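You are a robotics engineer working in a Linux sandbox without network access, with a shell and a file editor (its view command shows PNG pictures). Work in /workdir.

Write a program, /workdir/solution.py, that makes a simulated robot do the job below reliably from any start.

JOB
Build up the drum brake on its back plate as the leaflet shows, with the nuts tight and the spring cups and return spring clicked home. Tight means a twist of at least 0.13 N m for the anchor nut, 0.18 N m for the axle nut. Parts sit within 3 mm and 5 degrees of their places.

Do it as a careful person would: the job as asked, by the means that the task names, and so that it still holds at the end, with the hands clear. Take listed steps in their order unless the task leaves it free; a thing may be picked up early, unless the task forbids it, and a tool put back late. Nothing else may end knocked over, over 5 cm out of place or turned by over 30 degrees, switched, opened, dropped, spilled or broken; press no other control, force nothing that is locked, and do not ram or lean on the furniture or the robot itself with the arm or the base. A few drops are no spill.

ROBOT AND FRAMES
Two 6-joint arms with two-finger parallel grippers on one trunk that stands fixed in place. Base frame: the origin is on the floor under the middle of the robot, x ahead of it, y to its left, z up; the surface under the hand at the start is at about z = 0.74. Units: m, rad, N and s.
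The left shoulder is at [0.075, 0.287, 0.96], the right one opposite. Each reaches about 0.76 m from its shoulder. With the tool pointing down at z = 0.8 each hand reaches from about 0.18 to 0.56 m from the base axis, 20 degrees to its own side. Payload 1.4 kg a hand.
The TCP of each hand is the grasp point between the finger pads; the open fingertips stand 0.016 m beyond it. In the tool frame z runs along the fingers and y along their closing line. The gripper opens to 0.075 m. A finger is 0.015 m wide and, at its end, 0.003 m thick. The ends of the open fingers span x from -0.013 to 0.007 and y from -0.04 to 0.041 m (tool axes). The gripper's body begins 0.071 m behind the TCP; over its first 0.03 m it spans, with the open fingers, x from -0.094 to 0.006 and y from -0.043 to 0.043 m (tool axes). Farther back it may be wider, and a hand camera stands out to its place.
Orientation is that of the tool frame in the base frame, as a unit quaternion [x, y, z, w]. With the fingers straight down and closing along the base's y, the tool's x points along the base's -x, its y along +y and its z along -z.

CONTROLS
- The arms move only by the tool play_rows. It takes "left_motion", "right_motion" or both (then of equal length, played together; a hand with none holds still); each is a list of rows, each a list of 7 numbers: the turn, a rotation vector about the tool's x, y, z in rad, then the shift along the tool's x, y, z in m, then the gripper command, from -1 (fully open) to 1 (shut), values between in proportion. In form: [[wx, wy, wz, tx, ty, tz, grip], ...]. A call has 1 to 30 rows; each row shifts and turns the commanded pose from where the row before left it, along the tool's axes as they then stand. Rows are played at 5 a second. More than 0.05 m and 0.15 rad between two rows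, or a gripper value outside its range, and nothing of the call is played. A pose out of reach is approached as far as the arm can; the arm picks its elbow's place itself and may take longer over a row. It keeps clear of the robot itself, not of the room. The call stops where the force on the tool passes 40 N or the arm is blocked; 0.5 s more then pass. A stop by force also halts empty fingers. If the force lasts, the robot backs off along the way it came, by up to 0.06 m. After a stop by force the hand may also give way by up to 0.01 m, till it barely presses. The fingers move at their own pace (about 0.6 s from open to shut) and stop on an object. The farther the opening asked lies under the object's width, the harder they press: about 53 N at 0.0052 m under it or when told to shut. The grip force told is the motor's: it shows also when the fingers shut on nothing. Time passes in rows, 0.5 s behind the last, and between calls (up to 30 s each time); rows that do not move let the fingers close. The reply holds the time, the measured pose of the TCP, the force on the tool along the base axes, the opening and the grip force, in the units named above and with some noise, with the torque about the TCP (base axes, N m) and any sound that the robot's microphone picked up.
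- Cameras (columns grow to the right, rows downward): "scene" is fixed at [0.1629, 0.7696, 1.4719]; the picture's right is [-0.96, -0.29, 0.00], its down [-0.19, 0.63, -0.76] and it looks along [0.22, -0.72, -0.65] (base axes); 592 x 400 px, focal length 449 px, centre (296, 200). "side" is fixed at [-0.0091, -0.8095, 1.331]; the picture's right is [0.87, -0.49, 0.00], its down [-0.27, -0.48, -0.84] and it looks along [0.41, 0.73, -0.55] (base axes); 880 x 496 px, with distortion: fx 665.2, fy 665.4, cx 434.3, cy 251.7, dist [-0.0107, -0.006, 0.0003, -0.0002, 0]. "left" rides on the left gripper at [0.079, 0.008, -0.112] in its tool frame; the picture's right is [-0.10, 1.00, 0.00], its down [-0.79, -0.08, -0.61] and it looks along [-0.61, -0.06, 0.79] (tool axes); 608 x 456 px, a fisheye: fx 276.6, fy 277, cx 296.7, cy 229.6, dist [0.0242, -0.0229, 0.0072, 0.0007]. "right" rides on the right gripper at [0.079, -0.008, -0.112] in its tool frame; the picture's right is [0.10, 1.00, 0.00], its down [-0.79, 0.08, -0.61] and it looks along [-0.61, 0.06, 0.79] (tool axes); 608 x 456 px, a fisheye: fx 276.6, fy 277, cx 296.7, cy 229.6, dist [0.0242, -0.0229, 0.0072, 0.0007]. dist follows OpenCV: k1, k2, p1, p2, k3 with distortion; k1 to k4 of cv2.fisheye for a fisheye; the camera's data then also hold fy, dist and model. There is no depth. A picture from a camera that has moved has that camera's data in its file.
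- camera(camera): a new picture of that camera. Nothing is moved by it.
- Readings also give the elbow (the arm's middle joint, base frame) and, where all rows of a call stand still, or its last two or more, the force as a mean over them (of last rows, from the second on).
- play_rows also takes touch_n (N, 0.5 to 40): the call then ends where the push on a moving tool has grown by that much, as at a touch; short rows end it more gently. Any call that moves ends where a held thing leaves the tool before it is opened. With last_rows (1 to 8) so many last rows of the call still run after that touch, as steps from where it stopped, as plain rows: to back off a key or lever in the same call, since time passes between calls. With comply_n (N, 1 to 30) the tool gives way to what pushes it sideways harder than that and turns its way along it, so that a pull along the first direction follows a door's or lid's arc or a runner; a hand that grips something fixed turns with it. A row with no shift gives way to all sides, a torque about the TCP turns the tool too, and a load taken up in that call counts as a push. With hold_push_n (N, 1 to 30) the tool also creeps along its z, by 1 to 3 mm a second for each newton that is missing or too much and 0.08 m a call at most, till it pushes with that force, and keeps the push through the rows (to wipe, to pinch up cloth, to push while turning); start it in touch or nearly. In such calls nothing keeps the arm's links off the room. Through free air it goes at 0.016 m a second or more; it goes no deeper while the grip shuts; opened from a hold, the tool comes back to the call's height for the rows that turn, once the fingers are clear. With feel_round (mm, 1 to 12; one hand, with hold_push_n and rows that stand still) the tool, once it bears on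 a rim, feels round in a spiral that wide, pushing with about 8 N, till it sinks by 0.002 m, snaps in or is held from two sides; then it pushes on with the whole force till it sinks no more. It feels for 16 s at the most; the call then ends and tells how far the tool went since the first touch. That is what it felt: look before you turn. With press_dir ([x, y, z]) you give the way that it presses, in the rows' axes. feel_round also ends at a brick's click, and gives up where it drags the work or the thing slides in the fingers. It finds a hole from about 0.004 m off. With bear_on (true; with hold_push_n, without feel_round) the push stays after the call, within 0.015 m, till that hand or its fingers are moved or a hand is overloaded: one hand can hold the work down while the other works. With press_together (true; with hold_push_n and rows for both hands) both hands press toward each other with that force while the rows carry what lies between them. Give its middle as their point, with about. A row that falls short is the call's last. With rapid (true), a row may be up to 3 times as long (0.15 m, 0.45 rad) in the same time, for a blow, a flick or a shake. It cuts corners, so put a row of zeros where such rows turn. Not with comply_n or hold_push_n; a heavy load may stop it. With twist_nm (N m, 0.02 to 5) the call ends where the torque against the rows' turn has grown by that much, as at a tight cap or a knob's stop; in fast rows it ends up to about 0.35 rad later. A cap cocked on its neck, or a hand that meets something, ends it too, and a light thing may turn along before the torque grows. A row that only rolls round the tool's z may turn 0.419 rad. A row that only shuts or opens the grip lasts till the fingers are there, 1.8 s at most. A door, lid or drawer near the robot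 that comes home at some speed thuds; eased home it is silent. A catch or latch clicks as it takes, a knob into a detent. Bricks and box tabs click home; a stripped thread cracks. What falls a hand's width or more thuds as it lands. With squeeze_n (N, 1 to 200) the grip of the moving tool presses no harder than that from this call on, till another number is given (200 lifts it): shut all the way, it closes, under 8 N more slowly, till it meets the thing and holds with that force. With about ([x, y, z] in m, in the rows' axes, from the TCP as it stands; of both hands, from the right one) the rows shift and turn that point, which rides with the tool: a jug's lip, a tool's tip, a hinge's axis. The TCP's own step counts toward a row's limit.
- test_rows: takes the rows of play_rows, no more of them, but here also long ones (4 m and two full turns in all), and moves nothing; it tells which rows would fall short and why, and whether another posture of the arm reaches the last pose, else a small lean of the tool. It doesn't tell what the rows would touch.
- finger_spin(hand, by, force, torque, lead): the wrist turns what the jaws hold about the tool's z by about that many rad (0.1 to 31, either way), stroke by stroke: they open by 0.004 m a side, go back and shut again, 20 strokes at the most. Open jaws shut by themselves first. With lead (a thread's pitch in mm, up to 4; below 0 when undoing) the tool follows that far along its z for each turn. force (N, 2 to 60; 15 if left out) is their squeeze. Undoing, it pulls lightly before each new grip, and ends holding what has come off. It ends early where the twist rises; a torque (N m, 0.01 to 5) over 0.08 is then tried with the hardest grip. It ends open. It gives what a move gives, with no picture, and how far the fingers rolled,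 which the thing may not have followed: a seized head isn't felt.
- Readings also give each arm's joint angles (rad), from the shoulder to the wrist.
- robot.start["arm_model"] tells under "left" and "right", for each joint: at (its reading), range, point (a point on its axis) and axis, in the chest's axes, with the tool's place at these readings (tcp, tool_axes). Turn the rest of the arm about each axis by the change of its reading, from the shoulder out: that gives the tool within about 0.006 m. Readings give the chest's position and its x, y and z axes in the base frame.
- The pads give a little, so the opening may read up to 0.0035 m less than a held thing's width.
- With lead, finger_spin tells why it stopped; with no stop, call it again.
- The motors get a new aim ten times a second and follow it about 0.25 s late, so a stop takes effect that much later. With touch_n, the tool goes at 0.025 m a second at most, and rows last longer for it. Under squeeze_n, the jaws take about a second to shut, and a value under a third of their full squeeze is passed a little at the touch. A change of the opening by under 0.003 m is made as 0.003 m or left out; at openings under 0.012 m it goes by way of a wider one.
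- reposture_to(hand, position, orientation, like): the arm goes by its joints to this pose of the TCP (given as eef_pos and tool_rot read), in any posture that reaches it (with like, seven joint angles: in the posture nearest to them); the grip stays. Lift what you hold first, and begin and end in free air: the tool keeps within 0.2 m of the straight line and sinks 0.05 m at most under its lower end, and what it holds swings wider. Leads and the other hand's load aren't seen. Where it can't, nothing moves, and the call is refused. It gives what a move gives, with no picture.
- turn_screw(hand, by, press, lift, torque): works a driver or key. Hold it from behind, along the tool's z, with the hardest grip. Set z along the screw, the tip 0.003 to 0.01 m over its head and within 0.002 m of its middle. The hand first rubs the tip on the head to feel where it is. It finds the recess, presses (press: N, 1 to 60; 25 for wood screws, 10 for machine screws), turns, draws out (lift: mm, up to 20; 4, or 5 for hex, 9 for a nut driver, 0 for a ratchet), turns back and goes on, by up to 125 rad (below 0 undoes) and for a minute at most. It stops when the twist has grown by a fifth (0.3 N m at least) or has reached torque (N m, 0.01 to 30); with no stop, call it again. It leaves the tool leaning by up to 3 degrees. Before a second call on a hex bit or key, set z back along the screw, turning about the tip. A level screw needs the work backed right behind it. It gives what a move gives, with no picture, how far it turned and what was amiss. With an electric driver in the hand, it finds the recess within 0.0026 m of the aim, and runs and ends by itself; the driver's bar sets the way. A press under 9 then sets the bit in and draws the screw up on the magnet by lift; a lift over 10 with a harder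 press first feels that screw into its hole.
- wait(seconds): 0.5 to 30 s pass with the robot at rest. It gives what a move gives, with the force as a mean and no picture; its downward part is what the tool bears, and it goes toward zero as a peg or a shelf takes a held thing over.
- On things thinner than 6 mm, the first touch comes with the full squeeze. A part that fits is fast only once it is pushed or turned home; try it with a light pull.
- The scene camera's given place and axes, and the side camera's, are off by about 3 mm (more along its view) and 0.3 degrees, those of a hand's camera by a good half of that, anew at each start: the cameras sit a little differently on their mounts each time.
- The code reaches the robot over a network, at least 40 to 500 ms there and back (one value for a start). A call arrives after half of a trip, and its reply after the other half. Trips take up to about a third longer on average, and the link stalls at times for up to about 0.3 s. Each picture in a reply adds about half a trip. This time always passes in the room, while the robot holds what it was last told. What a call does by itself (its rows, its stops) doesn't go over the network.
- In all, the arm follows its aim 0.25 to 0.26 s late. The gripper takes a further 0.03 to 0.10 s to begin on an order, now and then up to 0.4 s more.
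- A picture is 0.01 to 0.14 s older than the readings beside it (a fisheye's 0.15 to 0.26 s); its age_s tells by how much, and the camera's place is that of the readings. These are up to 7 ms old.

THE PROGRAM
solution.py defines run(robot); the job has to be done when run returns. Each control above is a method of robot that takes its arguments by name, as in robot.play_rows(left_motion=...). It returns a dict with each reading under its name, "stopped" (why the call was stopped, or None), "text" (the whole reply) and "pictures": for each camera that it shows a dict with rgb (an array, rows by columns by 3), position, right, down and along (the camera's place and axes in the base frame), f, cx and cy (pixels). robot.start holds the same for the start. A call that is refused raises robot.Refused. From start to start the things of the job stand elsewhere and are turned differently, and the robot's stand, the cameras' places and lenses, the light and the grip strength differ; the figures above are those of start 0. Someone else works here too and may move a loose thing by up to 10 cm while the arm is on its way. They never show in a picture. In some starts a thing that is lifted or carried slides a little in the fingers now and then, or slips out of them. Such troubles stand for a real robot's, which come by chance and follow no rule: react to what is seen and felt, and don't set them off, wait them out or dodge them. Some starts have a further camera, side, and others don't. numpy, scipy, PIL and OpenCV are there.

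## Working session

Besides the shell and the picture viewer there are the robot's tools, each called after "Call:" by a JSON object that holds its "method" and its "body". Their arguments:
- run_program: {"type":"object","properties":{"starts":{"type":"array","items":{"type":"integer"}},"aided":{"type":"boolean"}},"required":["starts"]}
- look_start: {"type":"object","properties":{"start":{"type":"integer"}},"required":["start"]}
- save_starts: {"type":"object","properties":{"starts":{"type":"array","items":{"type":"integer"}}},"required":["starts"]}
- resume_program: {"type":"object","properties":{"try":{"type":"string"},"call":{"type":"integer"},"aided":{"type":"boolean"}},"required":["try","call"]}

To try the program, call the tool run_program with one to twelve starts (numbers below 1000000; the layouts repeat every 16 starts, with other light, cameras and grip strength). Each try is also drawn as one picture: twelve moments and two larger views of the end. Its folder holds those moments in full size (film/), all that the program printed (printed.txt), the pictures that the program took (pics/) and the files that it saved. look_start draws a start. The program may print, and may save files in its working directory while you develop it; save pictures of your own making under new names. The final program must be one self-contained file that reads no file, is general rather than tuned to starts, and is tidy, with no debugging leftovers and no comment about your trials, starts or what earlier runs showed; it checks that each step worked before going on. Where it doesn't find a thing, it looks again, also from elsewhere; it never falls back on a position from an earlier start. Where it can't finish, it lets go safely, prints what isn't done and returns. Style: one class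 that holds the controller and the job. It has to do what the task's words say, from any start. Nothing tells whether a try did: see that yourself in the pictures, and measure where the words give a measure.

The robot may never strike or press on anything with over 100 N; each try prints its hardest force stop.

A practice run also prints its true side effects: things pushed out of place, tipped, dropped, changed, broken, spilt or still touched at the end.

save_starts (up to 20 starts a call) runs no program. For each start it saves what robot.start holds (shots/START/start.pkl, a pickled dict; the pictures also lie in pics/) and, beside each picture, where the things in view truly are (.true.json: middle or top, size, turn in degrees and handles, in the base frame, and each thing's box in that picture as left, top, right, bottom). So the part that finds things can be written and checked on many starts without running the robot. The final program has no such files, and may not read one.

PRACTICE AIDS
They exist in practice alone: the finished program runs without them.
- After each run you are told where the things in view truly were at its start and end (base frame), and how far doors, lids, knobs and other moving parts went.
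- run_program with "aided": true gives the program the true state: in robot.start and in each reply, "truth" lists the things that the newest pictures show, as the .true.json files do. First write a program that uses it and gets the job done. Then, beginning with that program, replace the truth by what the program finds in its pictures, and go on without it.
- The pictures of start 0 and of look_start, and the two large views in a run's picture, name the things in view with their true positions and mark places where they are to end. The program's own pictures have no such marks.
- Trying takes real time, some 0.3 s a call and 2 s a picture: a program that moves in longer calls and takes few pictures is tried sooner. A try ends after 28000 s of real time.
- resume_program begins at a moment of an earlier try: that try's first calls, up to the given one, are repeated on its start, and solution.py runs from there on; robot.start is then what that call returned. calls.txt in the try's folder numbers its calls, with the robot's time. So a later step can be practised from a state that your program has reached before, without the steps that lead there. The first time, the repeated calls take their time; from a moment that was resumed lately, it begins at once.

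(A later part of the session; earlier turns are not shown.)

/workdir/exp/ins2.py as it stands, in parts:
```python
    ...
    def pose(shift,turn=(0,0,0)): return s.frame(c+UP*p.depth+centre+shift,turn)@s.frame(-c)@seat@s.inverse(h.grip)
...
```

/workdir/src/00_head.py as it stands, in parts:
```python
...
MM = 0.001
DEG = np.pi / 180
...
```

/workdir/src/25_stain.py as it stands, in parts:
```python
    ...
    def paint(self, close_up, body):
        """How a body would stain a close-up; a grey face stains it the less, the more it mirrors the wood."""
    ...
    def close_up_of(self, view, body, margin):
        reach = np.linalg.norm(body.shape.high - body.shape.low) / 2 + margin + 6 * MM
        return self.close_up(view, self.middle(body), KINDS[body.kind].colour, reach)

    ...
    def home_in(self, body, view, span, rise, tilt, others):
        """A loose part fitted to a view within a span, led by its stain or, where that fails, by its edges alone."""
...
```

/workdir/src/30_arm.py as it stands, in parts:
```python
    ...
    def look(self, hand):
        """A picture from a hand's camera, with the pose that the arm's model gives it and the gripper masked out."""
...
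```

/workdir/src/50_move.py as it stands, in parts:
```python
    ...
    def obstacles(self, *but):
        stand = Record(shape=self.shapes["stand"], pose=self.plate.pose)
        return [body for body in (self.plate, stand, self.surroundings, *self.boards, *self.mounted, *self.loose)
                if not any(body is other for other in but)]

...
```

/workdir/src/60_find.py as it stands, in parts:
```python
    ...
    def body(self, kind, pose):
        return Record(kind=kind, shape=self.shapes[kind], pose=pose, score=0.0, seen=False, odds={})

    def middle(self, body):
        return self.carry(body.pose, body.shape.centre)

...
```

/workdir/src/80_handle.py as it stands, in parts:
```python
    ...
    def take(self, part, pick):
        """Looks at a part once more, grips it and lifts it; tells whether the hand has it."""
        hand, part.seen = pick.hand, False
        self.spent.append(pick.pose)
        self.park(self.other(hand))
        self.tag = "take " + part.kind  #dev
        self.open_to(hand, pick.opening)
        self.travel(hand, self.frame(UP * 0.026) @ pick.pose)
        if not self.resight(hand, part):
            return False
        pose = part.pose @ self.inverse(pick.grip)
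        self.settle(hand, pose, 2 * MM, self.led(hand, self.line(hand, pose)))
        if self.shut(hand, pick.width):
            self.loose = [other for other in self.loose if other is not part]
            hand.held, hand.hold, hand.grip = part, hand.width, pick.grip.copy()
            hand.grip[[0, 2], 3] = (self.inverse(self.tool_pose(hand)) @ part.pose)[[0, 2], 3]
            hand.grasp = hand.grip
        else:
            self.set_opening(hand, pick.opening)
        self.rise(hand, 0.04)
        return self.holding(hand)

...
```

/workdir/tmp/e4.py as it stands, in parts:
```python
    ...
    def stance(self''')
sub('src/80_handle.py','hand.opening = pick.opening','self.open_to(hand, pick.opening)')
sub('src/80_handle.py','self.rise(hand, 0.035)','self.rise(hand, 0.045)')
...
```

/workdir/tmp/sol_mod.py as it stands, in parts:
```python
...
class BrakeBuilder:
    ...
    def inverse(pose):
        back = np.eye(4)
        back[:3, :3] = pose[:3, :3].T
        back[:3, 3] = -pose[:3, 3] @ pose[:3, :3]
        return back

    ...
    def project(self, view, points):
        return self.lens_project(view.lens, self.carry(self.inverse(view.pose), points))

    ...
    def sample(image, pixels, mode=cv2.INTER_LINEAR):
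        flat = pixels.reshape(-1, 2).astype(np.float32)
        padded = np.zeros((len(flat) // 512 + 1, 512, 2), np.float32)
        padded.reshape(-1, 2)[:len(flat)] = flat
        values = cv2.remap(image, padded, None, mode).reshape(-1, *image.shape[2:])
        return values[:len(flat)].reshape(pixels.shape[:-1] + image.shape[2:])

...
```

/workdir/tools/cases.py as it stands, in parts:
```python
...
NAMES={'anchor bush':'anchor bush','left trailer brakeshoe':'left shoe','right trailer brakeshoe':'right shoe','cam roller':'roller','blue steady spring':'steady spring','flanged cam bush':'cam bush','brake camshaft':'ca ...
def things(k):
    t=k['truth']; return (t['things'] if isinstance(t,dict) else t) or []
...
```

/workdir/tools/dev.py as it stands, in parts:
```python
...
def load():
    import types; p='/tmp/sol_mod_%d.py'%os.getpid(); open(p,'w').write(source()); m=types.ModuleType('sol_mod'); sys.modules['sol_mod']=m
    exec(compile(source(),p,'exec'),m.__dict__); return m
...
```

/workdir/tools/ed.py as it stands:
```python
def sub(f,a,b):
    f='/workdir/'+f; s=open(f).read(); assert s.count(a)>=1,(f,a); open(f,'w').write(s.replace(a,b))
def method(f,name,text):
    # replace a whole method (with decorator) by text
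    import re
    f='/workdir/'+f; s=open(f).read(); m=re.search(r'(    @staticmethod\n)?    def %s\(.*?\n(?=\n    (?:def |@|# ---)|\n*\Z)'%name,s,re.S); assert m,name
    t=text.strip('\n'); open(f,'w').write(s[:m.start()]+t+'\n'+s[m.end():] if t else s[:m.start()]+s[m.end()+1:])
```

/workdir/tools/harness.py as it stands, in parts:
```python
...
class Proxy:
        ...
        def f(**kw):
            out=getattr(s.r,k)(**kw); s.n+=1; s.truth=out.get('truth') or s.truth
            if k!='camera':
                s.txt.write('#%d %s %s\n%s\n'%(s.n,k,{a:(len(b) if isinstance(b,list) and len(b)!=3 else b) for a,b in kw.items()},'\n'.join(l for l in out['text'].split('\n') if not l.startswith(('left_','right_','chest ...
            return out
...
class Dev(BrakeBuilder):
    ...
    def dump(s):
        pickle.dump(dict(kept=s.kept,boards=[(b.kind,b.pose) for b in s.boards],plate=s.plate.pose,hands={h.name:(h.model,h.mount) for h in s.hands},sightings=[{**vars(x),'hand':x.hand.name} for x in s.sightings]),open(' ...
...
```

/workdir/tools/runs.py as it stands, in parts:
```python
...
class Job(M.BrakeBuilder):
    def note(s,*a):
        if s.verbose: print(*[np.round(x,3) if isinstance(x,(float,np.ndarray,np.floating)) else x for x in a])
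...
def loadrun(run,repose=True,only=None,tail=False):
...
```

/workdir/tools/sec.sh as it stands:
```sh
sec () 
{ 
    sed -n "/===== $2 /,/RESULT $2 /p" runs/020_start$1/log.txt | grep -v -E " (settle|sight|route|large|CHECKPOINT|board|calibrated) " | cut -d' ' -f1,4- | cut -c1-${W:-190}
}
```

```bash
cd /workdir && cat tools/harness.py tools/cases.py tools/zm.py tools/show.py
```

```text
# ---------------------------------------------------------------- development harness
import pickle, time, os, sys, traceback
cv2.setNumThreads(1)
def fmt(a):
    if isinstance(a,(float,np.floating)): return '%.3g'%a if abs(a)<100 else '%.0f'%a
    if isinstance(a,np.ndarray): return '['+' '.join('%.4g'%round(x,4) if np.abs(a).max()<1 and a.size!=6 else '%.2f'%x for x in a.ravel())+']'
    return str(a)
class Proxy:
    def __init__(s,r,job,first=0): s.r=r; s.n=first; s.job=job; s.start=r.start; s.Refused=r.Refused; s.truth=r.start.get('truth'); s.txt=open('replies.txt','w')
    def __getattr__(s,k):
        def f(**kw):
            out=getattr(s.r,k)(**kw); s.n+=1; s.truth=out.get('truth') or s.truth
            if k!='camera':
                s.txt.write('#%d %s %s\n%s\n'%(s.n,k,{a:(len(b) if isinstance(b,list) and len(b)!=3 else b) for a,b in kw.items()},'\n'.join(l for l in out['text'].split('\n') if not l.startswith(('left_','right_','chest','truth'))))); s.txt.flush()
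            return out
        return f
class Dev(BrakeBuilder):
    def __init__(s,robot):
        s.logf=open('log.txt','w'); s.t0=time.time(); s.kept=[]; BrakeBuilder.__init__(s,Proxy(robot,s))
    def note(s,*a): s.logf.write('%d %.0f %.0f '%(s.robot.n,s.reply['time_s'],time.time()-s.t0)+' '.join(map(fmt,a))+'\n'); s.logf.flush()
    def keep(s,v):
        v.n=s.robot.n; h=v.hand
        s.kept.append(dict(n=v.n,hand=h.name,joints=v.joints,lag=v.lag,width=v.width,pose=v.pose.copy(),tag=getattr(s,'tag',None),held=h.held and h.held.kind,grip=h.grip,grasp=h.grasp,local=h.local,truth=s.robot.truth,mounted=[(b.kind,b.pose.copy()) for b in s.mounted],loose=[(b.kind,b.pose.copy(),b.seen) for b in s.loose]))
    def dump(s):
        pickle.dump(dict(kept=s.kept,boards=[(b.kind,b.pose) for b in s.boards],plate=s.plate.pose,hands={h.name:(h.model,h.mount) for h in s.hands},sightings=[{**vars(x),'hand':x.hand.name} for x in s.sightings]),open('state.pkl','wb'))
    def checkpoint(s,**extra):
        for p in s.loose+s.mounted+[h.held for h in s.hands if h.held]: p.__dict__.pop('views',None)
        class P(pickle.Pickler):
            def persistent_id(_,o): return next((k for k,v in s.shapes.items() if v is o),None) if isinstance(o,Record) else None
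        P(open('ck%d.pkl'%s.robot.n,'wb')).dump(({k:v for k,v in vars(s).items() if k not in('robot','shapes','logf','t0','kept','reply','odd')},extra)); s.note('CHECKPOINT',s.robot.n,getattr(s,'tag',''))
    def restore(s,run,n):
        class U(pickle.Unpickler):
            def persistent_load(_,k): return s.shapes[k]
        d,extra=U(open('/workdir/runs/%s/ck%d.pkl'%(run,n),'rb')).load(); vars(s).update(d); s.robot.n=n; s.take_reply(s.robot.start); return extra
    def tr(s,point,r=.03):
        T=[t for t in (s.things() or []) if np.linalg.norm(np.array(t['centre'])-point)<r] if s.robot.truth else []
        for t in T: s.note('  TRUE',t['name'],(np.array(t['centre'])-point)/MM,t.get('tilt'),t.get('turn'))
    def things(s):
        t=s.robot.truth; return t['things'] if isinstance(t,dict) else t
def run(robot):
    job=Dev(robot)
    try: experiment(job)
    except Exception: job.note(traceback.format_exc()); print(traceback.format_exc()[-150:])
    job.note('end',job.reply['time_s'],time.process_time()); job.dump()
def LAYOUT(s):
    import re
    m=re.search(r'start(\d+)',os.getcwd())
    if m: return int(m.group(1))%16
    d=[np.linalg.norm([np.subtract(pickle.load(open('/workdir/shots/%d/start.pkl'%i,'rb'))[k],s.robot.start[k]) for k in('left_eef_pos','right_eef_pos')]) for i in range(16)]
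    return int(np.argmin(d))
# builds the list of inspection cases of runs: tmp/cases.pkl
import sys; sys.path.insert(0,'/workdir/tools')
from runs import *
NAMES={'anchor bush':'anchor bush','left trailer brakeshoe':'left shoe','right trailer brakeshoe':'right shoe','cam roller':'roller','blue steady spring':'steady spring','flanged cam bush':'cam bush','brake camshaft':'camshaft','anchor link':'link','alloy hub':'hub','black axle washer':'washer','spring cup':'cup','anchor nut':'anchor nut'}
def things(k):
    t=k['truth']; return (t['things'] if isinstance(t,dict) else t) or []
if __name__=='__main__':
  C=[]
  for run in sys.argv[1:]:
    J,V,T=loadrun(run,repose=False,only=lambda k:False); K=pickle.load(open(run+'/state.pkl','rb'))['kept']
    i=0
    while i<len(K):
        k=K[i]
        if not (k['tag'] or '').startswith('inspect'): i+=1; continue
        g=[k]; same=lambda a,b:len(a['loose'])==len(b['loose']) and all(np.allclose(x[1],y[1]) for x,y in zip(a['loose'],b['loose']))
        if i+1<len(K) and K[i+1]['tag']==k['tag'] and same(k,K[i+1]): g.append(K[i+1])
        i+=len(g); kind=k['tag'][8:]
        nxt=K[i]['loose'] if i<len(K) else []
        cand=[(j,J.middle(J.body(a,p))) for j,(a,p,seen) in enumerate(k['loose']) if a==kind and not seen]
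        if not cand: print("skip",run,k["n"],kind); continue
        def off(c):
            return sum(np.arccos((c-x['pose'][:3,3])@x['pose'][:3,2]/np.linalg.norm(c-x['pose'][:3,3]))+3*np.linalg.norm(c-x['pose'][:3,3]) for x in g)
        j,c=min(cand,key=lambda e:off(e[1]))
        tr=[t for t in things(g[-1]) if np.linalg.norm((np.array(t['centre'])-c)[:2])<.035]
        tr.sort(key=lambda t:np.linalg.norm((np.array(t['centre'])-c)[:2]))
        got=[(a,p) for a,p,seen in nxt if seen and not any(np.allclose(p,y[1]) for y in k['loose'] if y[2]) and np.linalg.norm(J.middle(J.body(a,p))-c)<.06]
        C.append(dict(run=run,ns=[x['n'] for x in g],kind=kind,index=j,point=c,truth=tr[0] if tr else None,got=got[0] if got else None))
  pickle.dump(C,open('tmp/cases.pkl','wb')); print(len(C))
  from collections import Counter
  print(Counter((c['kind'],c['truth'] and (NAMES[c['truth']['name']],c['truth']['tilt']//15*15),c['got'] and c['got'][0]) for c in C).most_common())
# zm.py half  run:x,y,z:n1,n2.. ... -> zooms on a point in the given pictures (or best 4 if range a-b)
import sys; sys.path.insert(0,'/workdir/tools')
from runs import *
half=float(sys.argv[1])*MM; rows=[]; PX=int(os.environ.get('PX',220))
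for a in sys.argv[2:]:
    run,c,ns=a.split(':'); c=np.array(eval(c))
    if '-' in ns: lo,hi=map(int,ns.split('-')); only=lambda k:lo<=k['n']<=hi and np.linalg.norm(k['pose'][:3,3]-c)<.3
    else: N=[int(x) for x in ns.split(',')]; only=lambda k:k['n'] in N
    J,V,T=loadrun('runs/'+run,repose=False,only=only)
    if '-' in ns: V=sorted([v for v in V if J.sample(v.free,J.project(v,c[None]),cv2.INTER_NEAREST)[0]>0],key=lambda v:np.linalg.norm(v.pose[:3,3]-c))[:4]
    ims=[]
    for v in V[:4]:
        im=zoom(J,v,c,half,PX).copy(); cv2.putText(im,'%s %d'%(run[-2:],v.n),(3,14),0,.5,(0,0,255),1); ims.append(im)
    rows.append(np.hstack(ims+[np.zeros((PX,PX,3),np.uint8)]*(4-len(ims))))
cv2.imwrite('/workdir/tmp/m.png',np.vstack(rows))
# usage: show.py run n1 n2 ... [crop x0,y0,x1,y1 via CROP] ; shows the hand pictures taken at those call numbers
import sys,glob,os,cv2,numpy as np,pickle
run='/workdir/runs/'+sys.argv[1]; st=pickle.load(open(run+'/state.pkl','rb'))
F=sorted([f for f in glob.glob(run+'/pics/*.png') if f.endswith(('left.png','right.png')) and not os.path.basename(f).startswith('000')],key=lambda f:int(os.path.basename(f).split('_')[0]))
K=st['kept']; F=F[len(F)-len(K):]; x0,y0,x1,y1=map(int,os.environ.get('CROP','200,150,400,330').split(',')); sc=float(os.environ.get('S',2)); ims=[]
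for n in map(int,sys.argv[2:]):
    i=int(np.argmin([abs(k['n']-n) for k in K])); im=cv2.imread(F[i])[y0:y1,x0:x1]; im=(255*(im/255.)**.75).astype(np.uint8)
    im=cv2.resize(im,None,fx=sc,fy=sc,interpolation=cv2.INTER_CUBIC); cv2.putText(im,'%d %s'%(K[i]['n'],K[i]['tag']),(3,14),0,.5,(0,0,255),1); ims.append(im)
c=int(os.environ.get('C',3)); ims+=[ims[0]*0]*(-len(ims)%c if len(ims)>c else 0); cv2.imwrite('/workdir/tmp/m.png',np.vstack([np.hstack(ims[i:i+c]) for i in range(0,len(ims),c)]))
```

```bash
cd /workdir && for s in 64 65 66 67 68 69 70 71 72 73 77 78; do echo -n "$s: "; grep RESULT runs/020_start$s/log.txt | awk '{printf "%s%s(%d) ", $5, ($(NF-1)=="True"?"":"X"), $NF}'; echo; done; cat tmp/c7.py tmp/c9.py
```

```text
64: 0(128) 1(101) 2(94) 3(98) 4(101) 5(95) 6(86) 7(626) 8(79) 9(360) 10(341) 11(81) 12(80) 13(124) 14X(653) 15X(249) 16(141) 17(74) 18(392) 
65: 0(124) 1(126) 2(99) 3(125) 4(109) 5(108) 6(95) 7(120) 8(85) 9(374) 10(379) 11(109) 12(98) 13(312) 14(92) 15(514) 16(145) 17(97) 18(514) 
66: 0(112) 1(118) 2(91) 3(95) 4(102) 5X(352) 6(104) 7(94) 8(82) 9(370) 10(368) 11(89) 12(95) 13(78) 14(89) 15(280) 16(128) 17(78) 18(466) 
67: 0(120) 1(92) 2(101) 3(107) 4(99) 5X(597) 6(93) 7(121) 8(82) 9(311) 10(339) 11(91) 12(84) 13(104) 14(88) 15X(502) 16(129) 17(77) 18(465) 
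68: 0(107) 1(90) 2(178) 3(128) 4(105) 5(108) 6(260) 7X(1095) 8(85) 9(405) 10(507) 11(85) 12(115) 13(329) 14(368) 15X(707) 16(144) 17(84) 
69: 0(112) 1(130) 2(98) 3(119) 4(117) 5(110) 6(103) 7(173) 8(130) 9(372) 10(400) 11(432) 12(95) 13(80) 14X(362) 15(215) 16(123) 17(103) 18(515) 
70: 0(147) 1(108) 2(120) 3(113) 4(106) 5(115) 6(90) 7(96) 8(118) 9(385) 10(363) 11(97) 12(121) 13(210) 14X(409) 15X(258) 16(148) 17(90) 18(489) 
71: 0(108) 1(98) 2(102) 3(182) 4(100) 5X(420) 6(73) 7(94) 8(77) 9(363) 10X(346) 11(90) 12(92) 13(93) 14(111) 15X(243) 16(142) 17(75) 18(556) 
72: 0(140) 1(152) 2(106) 3(110) 4(134) 5(137) 6(131) 7(497) 8(137) 9(418) 10X(365) 11(104) 12(121) 13(264) 14(66) 15(605) 16(151) 17(95) 18(492) 
73: 0(502) 1X(315) 
77: 0(113) 1(101) 2X(408) 3(124) 4(114) 5X(989) 6(102) 7X(617) 8(86) 9(441) 10(416) 11(101) 12(107) 13(83) 14X(349) 15X(964) 
78: 0(142) 1(260) 2(290) 3X(547) 
# runs small_rivals on the inspection cases, keeps all rivals
import sys; sys.path.insert(0,'/workdir/tools')
from cases import *
import time
C=pickle.load(open('tmp/cases.pkl','rb')); part=int(sys.argv[1]); out=[]; seen=set()
for i,c in enumerate(C):
    if c['kind'] in('return spring','left shoe','right shoe','hub','link'): continue
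    key=(c['run'],tuple(np.round(c['point'][:2]/.02)),c['truth'] and c['truth']['tilt']//10)
    if key in seen: continue
    seen.add(key)
    if len(seen)%2!=part: continue
    J,V,T=loadrun(c['run'],repose=False,only=lambda k:k['n'] in c['ns']); J.mounted=[J.body(*m) for m in V[0].mounted]
    J.loose=[J.body(a,p) for a,p,s in V[0].loose]
    for b,(a,p,s) in zip(J.loose,V[0].loose): b.seen=s
    J.lacking=lambda:list(M.KINDS)
    got=[]; old=J.fit_apart
    def spy(*a,**k): r=old(*a,**k); r.lean=a[2]>0; got.append(r); return r
    J.fit_apart=spy; t0=time.time(); found=J.examine(J.loose[c['index']],V)
    t=c['truth']; f=found[0] if found else None
    tl=lambda b:round(np.arccos(np.clip(b.pose[2,2],-1,1))/DEG)
    out.append(dict(i=i,time=time.time()-t0,found=f and (f.kind,tl(f),f.score,J.middle(f)),rivals=[(r.kind,tl(r),r.lean,J.middle(r),[(x.edge,x.match,x.shown,J.middle(x)) for x in r.fits],r.score) for r in got]))
pickle.dump(out,open('tmp/c7_%d.pkl'%part,'wb'))
import sys; sys.path.insert(0,'/workdir/tools')
from cases import *
import time
C=pickle.load(open('tmp/cases.pkl','rb')); seen=set()
def show(J,b):
    y=b.pose[:3,1]*np.sign(b.pose[1,1]); side=np.cross(y,[0,0,1])
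    return '%.3f %s yaw %.1f pitch %.1f roll %.0f'%(b.score,np.round((b.pose[:3,3]-J.table_height()*M.UP)/MM,1),np.arctan2(y[0],y[1])/DEG,np.arcsin(y[2])/DEG,np.arctan2(b.pose[:3,2]@side,b.pose[2,2])/DEG)
for i,c in enumerate(C):
    if c['kind']!='return spring': continue
    key=(c['run'],tuple(np.round(c['point'][:2]/.05)))
    if key in seen: continue
    seen.add(key)
    J,V,T=loadrun(c['run'],repose=False,only=lambda k:k['n'] in c['ns']); J.mounted=[J.body(*m) for m in V[0].mounted]
    t0=time.time(); N=[]; J.note=lambda *a:N.append(a); f=J.find_return_spring(V); sc=N[0][1]; k=sc.argmax()
    print(i,c['run'][-2:],show(J,f[0]),'margin %.2f t %.1f'%(sc[k]-max(sc[j] for j in range(15) if min((j-k)%15,(k-j)%15)>2),time.time()-t0))
```

```bash
cd /workdir && export OMP_NUM_THREADS=1 OPENBLAS_NUM_THREADS=1; for s in 64 65 66 67 68 69 70 71 72 73 77 78; do tail -1 runs/020_start$s/log.txt; done
python - <<'E'
import sys; sys.path.insert(0,'tools')
from ed import *
method('src/80_handle.py','resight','''
    def resight(self, part, view):
        """Corrects a loose part's pose by a picture from just above; tells whether it still lies there."""
        fit = self.home_in(part, view, 0.01, 1.3 * MM, 0.005, self.obstacles(part))
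        self.note("resight", part.kind, fit.score, (fit.pose - part.pose)[:3, 3] / MM)  #dev
        self.last_fit = fit  #dev
        there = fit.score > 0.15 and np.linalg.norm(self.middle(fit) - self.middle(part)) < 0.012
        part.pose = fit.pose if there else part.pose
        return there
''')
sub('src/80_handle.py','if not self.resight(hand, part):','if not self.resight(part, self.look(hand)):')
E
cat > tmp/k2.py <<'E'
import sys; sys.path.insert(0,'/workdir/tools')
from cases import *
import time
out=[]
for s in sys.argv[2:]:
    run='runs/020_start'+s
    J,V,T=loadrun(run,repose=False,only=lambda k:(k['tag'] or '').startswith('take'))
    for v in V:
        kind=v.tag[5:]; J.mounted=[J.body(*m) for m in v.mounted]; J.loose=[J.body(a,p) for a,p,s_ in v.loose]
        tool=v.pose@J.inverse(v.hand.mount); c=[b for b in J.loose if b.kind==kind]
        if not c: continue
        part=min(c,key=lambda b:np.linalg.norm(J.middle(b)-tool[:3,3])); p0=J.middle(part)
        tr=sorted([t for t in things(vars(v)) if np.linalg.norm((np.array(t['centre'])-p0)[:2])<.03],key=lambda t:np.linalg.norm(np.array(t['centre'])-p0))
        t0=time.time(); ok=J.resight(part,v); f=J.last_fit
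        out.append((s,v.n,kind,round(np.arccos(np.clip(part.pose[2,2],-1,1))/DEG),ok,f.score,getattr(f,'edge',0),getattr(f,'match',0),getattr(f,'shown',0),(J.middle(f)-p0)/MM,tr and (NAMES[tr[0]['name']],tr[0]['tilt'],(J.middle(f)-tr[0]['centre'])/MM),time.time()-t0)); v.fields=None
pickle.dump(out,open('tmp/k2_%s.pkl'%sys.argv[1],'wb'))
E
(python tmp/k2.py 0 64 65 66 67 68 69 & python tmp/k2.py 1 70 71 72 73 77 78; wait)
python - <<'E'
import pickle,numpy as np
np.set_printoptions(precision=1,suppress=True)
O=pickle.load(open('tmp/k2_0.pkl','rb'))+pickle.load(open('tmp/k2_1.pkl','rb')); print(len(O))
from collections import defaultdict
D=defaultdict(list)
for o in O:
    right=o[10] and o[10][0]==o[2]
    if right or not o[10]: D[o[2]].append(o)
    if (not o[4] or o[5]<.25 or np.linalg.norm(o[9])>6) != (bool(o[10]) and not right): print(o[0],o[1],o[2],o[3],o[4],'%.2f %.2f %.2f %.2f'%o[5:9],o[9],o[10])
for k,L in D.items(): print(k,len(L),np.percentile([o[5] for o in L],[0,10,50]).round(2).tolist(),np.median([o[9] for o in L],0),np.std([o[9] for o in L],0),'t %.2f'%np.mean([o[-1] for o in L]))
E
```

```text
1457 4023 6840 end 4023 681
1283 3779 6660 end 3779 379
1162 3326 6088 end 3326 463
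1348 3755 6884 end 3755 717
1809 5020 8933 end 5020 1013
1344 3915 6832 end 3915 384
1246 3747 6441 end 3747 439
1303 3509 6570 end 3509 644
1467 4370 7757 end 4370 547
334 997 2207 end 997 516
1856 5256 8369 end 5256 1095
453 1446 2676 end 1446 321
273
64 463 roller 90 False 0.05 0.30 0.19 0.74 [-1.7 -0.6 -0.2] ('roller', 90, array([-1.5, -0.1, -0.2]))
64 1027 cup 69 False 0.04 0.29 0.00 1.00 [ 0.7 -1.3 -0. ] []
64 1040 cup 71 False -0.10 0.15 0.02 1.00 [ 0.9  5.2 -0.1] []
64 1052 cup 72 False -0.14 0.11 0.01 1.00 [1.4 4.  0.3] []
64 1061 cup 74 False -0.16 0.09 0.04 0.91 [10.9  4.4  0.1] []
64 1069 cup 75 False -0.15 0.10 0.00 1.00 [1.5 3.4 0.3] []
64 1076 cup 71 False -0.07 0.18 0.06 1.00 [ 0.3  5.1 -0. ] []
64 1089 cup 71 False -0.02 0.23 0.00 1.00 [ 0.8 -1.8 -0. ] []
64 1101 cup 69 False -0.01 0.24 0.00 1.00 [ 0.6 -1.9 -0.1] []
64 1113 cup 71 False -0.08 0.17 0.04 1.00 [0.8 5.4 0. ] []
64 1125 cup 71 False 0.00 0.25 0.00 1.00 [ 0.  -1.4 -0. ] []
65 929 return spring 4 False 0.38 0.00 0.00 0.00 [ 0.1 22.9  0.2] []
65 937 return spring 2 False 0.27 0.00 0.00 0.00 [-2.2 12.1 -0.1] []
65 952 return spring 20 True 0.45 0.00 0.00 0.00 [-0.  10.   3.6] []
65 963 return spring 19 False 0.37 0.00 0.00 0.00 [ 3.7 20.3 -0.4] []
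66 133 cam bush 0 False 0.11 0.30 0.56 1.00 [-0.   1.1  1. ] ('cam bush', 0, array([-1.3,  1.2,  2.9]))
66 243 camshaft 86 True 0.21 0.21 0.93 0.28 [ 0.2 -1.3  0.1] ('camshaft', 86, array([ 0.3, -1.3,  1.5]))
66 267 camshaft 86 False -0.25 0.00 0.00 1.00 [ 3.6 -3.6  2.5] ('camshaft', 87, array([ 3.7, -4.9,  4.6]))
66 273 camshaft 86 False -0.25 0.00 0.00 1.00 [ 2.4 -5.5  2. ] ('camshaft', 87, array([ 2.3, -6.8,  4.4]))
66 279 camshaft 86 False -0.25 0.00 0.00 1.00 [ 3.5 -4.3  2.5] ('camshaft', 87, array([ 3.5, -5.5,  5.1]))
66 285 camshaft 86 False -0.23 0.02 0.00 1.00 [ 4.5 -4.2  3.1] ('camshaft', 87, array([ 4.7, -5.3,  5.5]))
66 291 camshaft 86 False -0.25 0.00 0.00 1.00 [ 2.2 -1.9  1.5] ('camshaft', 87, array([ 2.4, -3.5,  4.1]))
66 297 camshaft 86 False -0.25 0.00 0.00 1.00 [ 1.7 -4.7  1.5] ('camshaft', 87, array([ 1.8, -6.1,  3.9]))
66 303 camshaft 86 False -0.25 0.00 0.00 1.00 [ 5.1 -4.7  3.5] ('camshaft', 87, array([ 5.2, -6. ,  6. ]))
66 309 camshaft 86 False -0.25 0.00 0.00 1.00 [-8.4 -1.9 -4.5] ('camshaft', 87, array([-8.3, -3. , -2. ]))
66 315 camshaft 86 False -0.25 0.00 0.00 1.00 [ 2.5 -4.8  2. ] ('camshaft', 87, array([ 2.5, -6.1,  4.6]))
66 890 return spring 5 True 0.48 0.00 0.00 0.00 [  2.  -10.    3.7] []
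67 539 anchor nut 90 True 0.23 0.25 0.73 1.00 [-0.4  0.3 -0.5] ('anchor nut', 90, array([-0.2,  0.7,  0.7]))
67 974 return spring 165 True 0.35 0.00 0.00 0.00 [5.8 5.1 3.1] []
68 321 roller 0 False 0.01 0.08 0.68 1.00 [13.4  5.8  0.1] ('roller', 0, array([15.3,  5. ,  0.2]))
68 351 roller 0 False 0.03 0.28 0.36 1.00 [-2.8  0.4 -2.7] ('roller', 0, array([-2.2, -0.3, -2.2]))
68 391 roller 0 True 0.15 0.15 0.00 0.00 [-4.3  5.3  2.4] ('roller', 0, array([-3.6,  4.7,  3.9]))
68 428 roller 0 False 0.12 0.12 0.00 0.00 [-5.1  7.2  3.6] ('roller', 0, array([-2.9,  6.2,  4.7]))
68 437 roller 0 False 0.14 0.14 0.00 0.00 [-9.2  7.1  2.3] ('roller', 0, array([-7.7,  7.6,  3.9]))
68 473 roller 0 True 0.19 0.19 0.26 0.12 [-1.  -0.4 -0.4] ('roller', 0, array([ 0.6, -1.2,  1. ]))
68 486 roller 0 False 0.05 0.05 0.17 0.19 [-9.5 -9.6 -3.5] ('roller', 0, array([ -6.9, -10.8,  -2.2]))
68 499 roller 0 True 0.17 0.17 0.06 0.29 [1.  2.3 2.7] ('roller', 0, array([1.8, 0.5, 4.5]))
68 550 roller 0 True 0.18 0.18 0.07 0.29 [ 1.1 -0.4  1.3] ('roller', 0, array([ 0.3, -1.6,  1.8]))
68 1301 cup 0 False -0.07 0.18 0.46 1.00 [-2.1 14.6  5.8] ('cup', 0, array([-1.2, 14.3,  6.4]))
69 288 roller 0 True 0.19 0.30 0.64 0.96 [-0.7  0.9 -0.4] ('roller', 0, array([-1. ,  2. ,  0.1]))
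69 921 cup 78 False 0.05 0.17 0.63 1.00 [ 7.3 -7.8 -0.3] []
69 928 cup 81 False -0.03 0.22 0.00 1.00 [0.5 0.5 0. ] []
69 939 cup 80 False -0.01 0.12 0.63 1.00 [ 8.7 -8.  -0.2] []
69 947 cup 80 False -0.03 0.22 0.00 1.00 [0.8 1.1 0. ] []
69 958 cup 80 False -0.02 0.23 0.00 1.00 [0.3 0.5 0. ] []
69 969 cup 80 False -0.03 0.22 0.00 1.00 [0.9 1.1 0. ] []
69 983 cup 99 False -0.01 0.05 0.62 0.51 [-17.3  11.1   0.1] []
69 995 cup 98 False -0.18 0.05 0.52 1.00 [ 9.3 -1.6  1.1] []
69 1003 cup 80 False -0.03 0.22 0.00 1.00 [1.5 1.5 0. ] []
69 1015 cup 79 False -0.06 0.08 0.61 1.00 [ 7.9 -8.1 -0.1] []
70 694 cup 180 True 0.19 0.22 0.72 1.00 [-0.4  0.1 -0.1] ('cup', 180, array([-0.5, -1.2,  1.7]))
71 441 roller 0 True 0.23 0.42 0.56 1.00 [0.1 0.3 0.1] ('roller', 0, array([0.8, 0.7, 1. ]))
71 501 anchor nut 40 False 0.03 0.17 0.60 1.00 [-1.2  5.3 -0.4] []
72 264 camshaft 0 True 0.15 0.40 0.47 1.00 [ 0.3  4.5 -0.5] ('camshaft', 0, array([ 1.1,  4.3, -0.2]))
72 531 link 0 True 0.64 0.41 0.98 1.00 [ 2.6  7.  -1.7] ('link', 0, array([ 2.2,  6. , -0.8]))
72 1029 return spring 165 False 0.40 0.00 0.00 0.00 [-0.  18.7  1.1] []
72 1087 return spring 6 True 0.30 0.00 0.00 0.00 [1.2 6.  2.4] []
77 414 camshaft 80 False -0.08 -0.01 0.68 1.00 [22.7 -2.2 -0. ] ('camshaft', 82, array([23.5, -3.4,  1. ]))
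77 420 camshaft 80 False 0.07 0.10 0.72 1.00 [ 3.8 -2.2  1.6] ('camshaft', 82, array([ 4.6, -2.5,  2. ]))
77 427 camshaft 86 False 0.10 0.08 0.77 1.00 [ 5.1 -3.5  3.1] ('camshaft', 82, array([ 7.1, -4.2,  3.8]))
77 434 camshaft 83 False 0.07 0.13 0.69 1.00 [ 2.5  2.5 -0.1] ('camshaft', 82, array([ 3.7,  2.1, -0.4]))
77 603 camshaft 86 False -0.25 0.00 0.01 1.00 [-5.6 13.5  4.8] ('camshaft', 87, array([-5.6, 12.4,  5.8]))
77 611 camshaft 86 False -0.25 0.00 0.01 1.00 [ 3.5 12.4  4.8] ('camshaft', 87, array([ 1.6, 11.6,  6.1]))
77 679 camshaft 86 False -0.25 0.00 0.01 1.00 [2.4 6.8 2.5] ('camshaft', 87, array([0.2, 5.7, 3.5]))
77 686 camshaft 86 False -0.25 0.00 0.01 1.00 [3.2 5.7 2.2] ('camshaft', 87, array([1.2, 5.1, 3.2]))
77 694 camshaft 86 False -0.25 0.00 0.01 1.00 [2.4 4.8 1.8] ('camshaft', 87, array([0.6, 4.1, 3.1]))
77 842 roller 0 True 0.15 0.15 0.14 0.19 [-0.1 -1.5 -0.6] ('roller', 0, array([ 0.2, -2.7,  2.1]))
77 928 roller 0 True 0.20 0.20 0.00 0.03 [-5.6  2.7  1.8] ('roller', 0, array([-6. ,  0.8,  4.6]))
77 1341 steady spring 0 True 0.22 0.32 0.65 1.00 [-0.9  0.3 -1.2] ('steady spring', 0, array([-0.4,  0.4,  1.2]))
78 106 anchor bush 90 True 0.21 0.17 0.78 1.00 [ 2.6 -2.9 -1.2] ('anchor bush', 90, array([ 5.1, -4. ,  0.7]))
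78 185 cam bush 0 False -0.25 -0.00 0.00 1.00 [  5.3 -12.4  -5.2] ('cam bush', 0, array([  9.3, -13.1,  -4.8]))
anchor bush 23 [0.21, 0.3, 0.52] [-0.1 -0.2  0. ] [1.3 1.3 0.4] t 0.06
cam bush 16 [-0.25, 0.24, 0.47] [ 0.1  0.7 -0. ] [2.  3.4 1.5] t 0.07
left shoe 12 [0.35, 0.43, 0.48] [ 0.2  0.3 -0.5] [0.9 0.6 0.4] t 0.13
right shoe 10 [0.43, 0.47, 0.52] [-0.3 -0.1  0.3] [0.4 0.9 1. ] t 0.13
camshaft 28 [-0.25, -0.25, -0.16] [ 2.3 -0.3  1.6] [5.  4.9 1.9] t 0.07
roller 34 [0.01, 0.08, 0.38] [-0.   0.1 -0.3] [3.7 2.9 1.4] t 0.06
link 13 [0.63, 0.64, 0.67] [-0.7  0.1  0.5] [1.1 1.9 0.9] t 0.07
anchor nut 20 [0.03, 0.51, 0.68] [ 0.3  0.3 -0.3] [0.9 1.4 0.3] t 0.06
steady spring 24 [0.22, 0.39, 0.52] [-0.2  0.  -0.2] [0.7 0.8 0.4] t 0.05
cup 43 [-0.18, -0.09, 0.19] [ 0.5  0.3 -0.1] [4. 4. 1.] t 0.07
return spring 24 [0.27, 0.35, 0.44] [-0.   2.4  0.5] [2.  7.9 1.6] t 0.03
hub 9 [0.82, 0.82, 0.87] [-0.1  0.3 -0.1] [0.7 0.3 0.4] t 0.12
washer 9 [0.51, 0.6, 0.67] [ 0.3 -0.3 -1.5] [0.6 1.2 0.7] t 0.06
axle nut 8 [0.47, 0.5, 0.63] [ 0.2  0.  -0.2] [0.7 1.1 0.4] t 0.06
```

```bash
cd /workdir && export OMP_NUM_THREADS=1 OPENBLAS_NUM_THREADS=1
cat > tmp/k3.py <<'E'
import sys; sys.path.insert(0,'/workdir/tools')
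from cases import *
ims=[]
for a in sys.argv[1:]:
    s,n=a.split(':'); run='runs/020_start'+s
    J,V,T=loadrun(run,repose=False,only=lambda k:k['n']==int(n)); v=V[0]
    kind=v.tag[5:]; J.mounted=[J.body(*m) for m in v.mounted]; J.loose=[J.body(a,p) for a,p,s_ in v.loose]
    tool=v.pose@J.inverse(v.hand.mount); c=[b for b in J.loose if b.kind==kind]
    part=min(c,key=lambda b:np.linalg.norm(J.middle(b)-tool[:3,3])); cu=J.close_up_of(v,part,.012); J.resight(part,v); f=J.last_fit
    rays=np.stack(np.meshgrid(*[np.arange(-cu.half,cu.half+1.)]*2,cu.focus),-1)[:,:,0]@cu.pose[:3,:3].T
    im=J.sample(v.rgb,J.project(v,v.pose[:3,3]+rays))[:,:,::-1]; im=(255*(im/255.)**.75).astype(np.uint8)
    st=np.dstack([cu.stain,J.paint(cu,f),1-cu.free*.999])*[255,160,120]
    im=np.vstack([cv2.resize(x.astype(np.uint8),(190,190),interpolation=cv2.INTER_CUBIC) for x in (im,st)]); cv2.putText(im,a+' '+kind,(3,14),0,.45,(0,0,255),1); ims.append(im)
ims+=[ims[0]*0]*(-len(ims)%7); cv2.imwrite('tmp/m.png',np.vstack([np.hstack(ims[i:i+7]) for i in range(0,len(ims),7)]))
E
python tmp/k3.py 64:463 66:133 66:243 66:267 68:321 68:351 72:264 71:441 69:288 77:414 78:185 77:603 68:1301 65:929
```

```text
(no output)
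```

View /workdir/tmp/m.png

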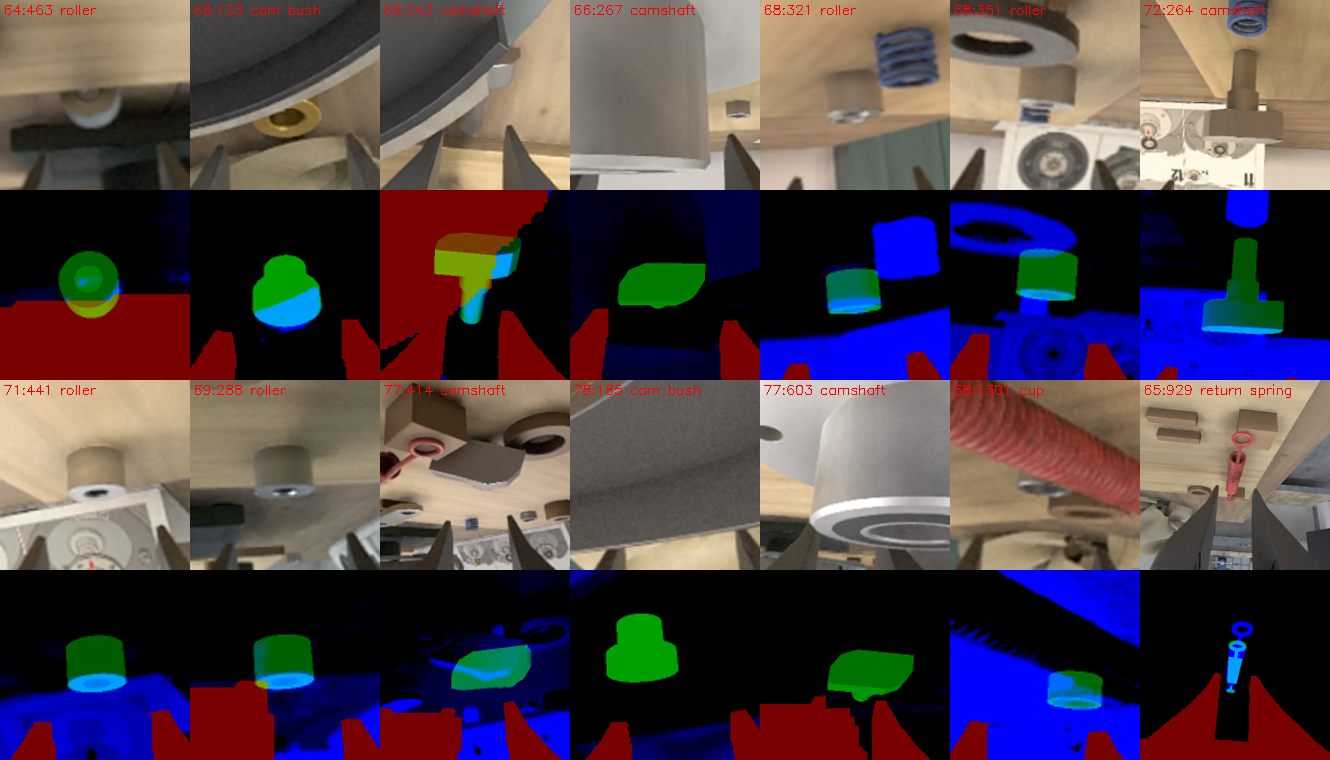

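```bash
cd /workdir && . tools/sec.sh; for s in 64 70 71; do echo "--- $s"; W=150 sec $s 15 | grep -v -E "located|TRUE" | head -60; done
```

```text
--- 64
1130 ===== 15 return spring
1134 inspected return spring [0.2328 0.1118 0.761] 173 0.247 
1134 plan return spring ('left', 0.03, 20) True
1136 resight return spring 0.327 [-0.64 -1.29 -0.80]
1139 shut left 12.8 0 40.4
1190 stock hub [0.2741 -0.3843 0.7794] 0.442 {'hub': 0.59}
1190 stock return spring [0.2352 0.1078 0.7462] 34.2 {'return spring': 0.18}
1190 stock cup [0.2406 -0.0895 0.7511] 90.1 {'cup': 0.12}
1190 stock cup [0.6043 0.393 0.7498] 88.4 {'cup': 0.17}
1190 stock cup [0.2155 -0.3794 0.7426] 87.3 {'cup': 0.12}
1190 stock cup [0.2171 -0.3682 0.7483] 89.8 {'cup': 0.13}
1190 stock axle nut [0.3452 -0.2356 0.7597] 1.12 {'axle nut': 0.46}
1190 stock washer [0.2943 -0.238 0.7622] 1.42 {'cup': 0.17, 'washer': 0.25}
1190 stock washer [0.6447 0.2095 0.7433] 0.287 {'cup': -0.06, 'washer': 0.09}
1190 stock washer [0.3035 0.0603 0.795] 0.737 {'cup': 0.07, 'washer': 0.3}
1240 stock hub [0.2747 -0.3841 0.779] 0.172 {'hub': 0.58}
1240 stock return spring [0.234 0.1091 0.7481] 24.8 {'return spring': 0.27}
1240 stock cup [0.3207 -0.4335 0.7427] 84.6 {'cup': 0.09}
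1240 stock washer [0.2957 -0.2406 0.7622] 1.42 {'cup': 0.35, 'washer': 0.56}
1240 stock cup [0.2064 -0.421 0.7502] 89.8 {'cup': 0.24}
1240 stock axle nut [0.3459 -0.2356 0.7586] 0.52 {'axle nut': 0.57}
1240 stock cup [0.6317 0.2181 0.7549] 90 {'washer': 0.11, 'cup': 0.21}
1240 stock cup [0.1968 0.3644 0.7495] 84.6 {'cup': 0.24}
1245 RESULT 15 return spring False 249
--- 70
900 ===== 15 return spring
949 stock hub [0.3127 -0.3916 0.7805] 0.166 {'hub': 0.46}
949 stock cup [0.2449 -0.3838 0.7412] 85.3 {'cup': 0.09}
949 stock cup [0.6544 0.3433 0.7487] 89.4 {'cup': 0.17}
949 stock axle nut [0.286 -0.2797 0.7606] 0.774 {'axle nut': 0.58}
949 stock washer [0.3349 -0.299 0.7659] 3.84 {'cup': 0.21, 'washer': 0.46}
949 stock cup [0.4619 0.1239 0.7633] 89.9 {'cup': 0.21}
949 stock cup [0.6324 0.4654 0.7535] 89.2 {'cup': 0.16}
995 stock hub [0.3117 -0.3919 0.7801] 0.196 {'hub': 0.61}
995 stock return spring [0.266 0.2141 0.7534] 93.2 {'return spring': 0.15}
995 stock axle nut [0.2862 -0.2805 0.759] 0.687 {'axle nut': 0.71}
995 stock washer [0.335 -0.2985 0.7633] 1.98 {'washer': 0.48}
995 stock cup [0.4624 0.1239 0.7641] 91.5 {'cup': 0.22}
995 stock washer [0.2574 -0.4724 0.7404] 0.0455 {'cup': 0.09, 'washer': 0.11}
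995 stock cup [0.7114 -0.315 0.7558] 90.7 {'cup': 0.24}
995 stock cup [0.5569 -0.0193 0.7936] 89.2 {'cup': 0.09}
995 stock washer [0.6308 0.4747 0.7424] 0.0172 {'cup': 0.13, 'washer': 0.16}
995 stock cup [0.4566 -0.1862 0.7977] 84.4 {'cup': 0.2}
1000 RESULT 15 return spring False 258
--- 71
901 ===== 15 return spring
951 stock hub [0.3944 -0.4163 0.7811] 0.359 {'hub': 0.57}
951 stock camshaft [0.3487 -0.4691 0.7774] 100 {'camshaft': 0.27}
951 stock return spring [0.3662 0.1986 0.7753] 166 {'return spring': 0.12}
951 stock axle nut [0.6958 -0.4411 0.748] 0.865 {'axle nut': 0.68}
951 stock washer [0.3951 -0.2909 0.7639] 0.944 {'camshaft': 0.04, 'washer': 0.35}
951 stock camshaft [0.2666 -0.32 0.75] 86 {'camshaft': 0.16}
951 stock camshaft [0.3152 0.2625 0.7503] 91.4 {'camshaft': 0.12}
1001 stock hub [0.3948 -0.4166 0.7795] 0.311 {'hub': 0.58}
1001 stock return spring [0.367 0.2013 0.7663] 3.95 {'return spring': 0.23}
1001 stock camshaft [0.2988 0.3418 0.7831] 9.1 {'camshaft': 0.21}
1001 stock camshaft [0.3514 -0.0719 0.7515] 86.9 {'camshaft': 0.19}
1001 stock washer [0.3953 -0.2909 0.7637] 2.76 {'camshaft': 0.0, 'washer': 0.51}
1001 stock camshaft [0.3646 -0.4523 0.7477] 93 {'camshaft': 0.16}
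1001 stock camshaft [0.7071 0.3705 0.7493] 87.2 {'camshaft': 0.09}
1001 stock camshaft [0.2732 0.2982 0.7668] 0.433 {'camshaft': 0.21}
1006 RESULT 15 return spring False 243
```

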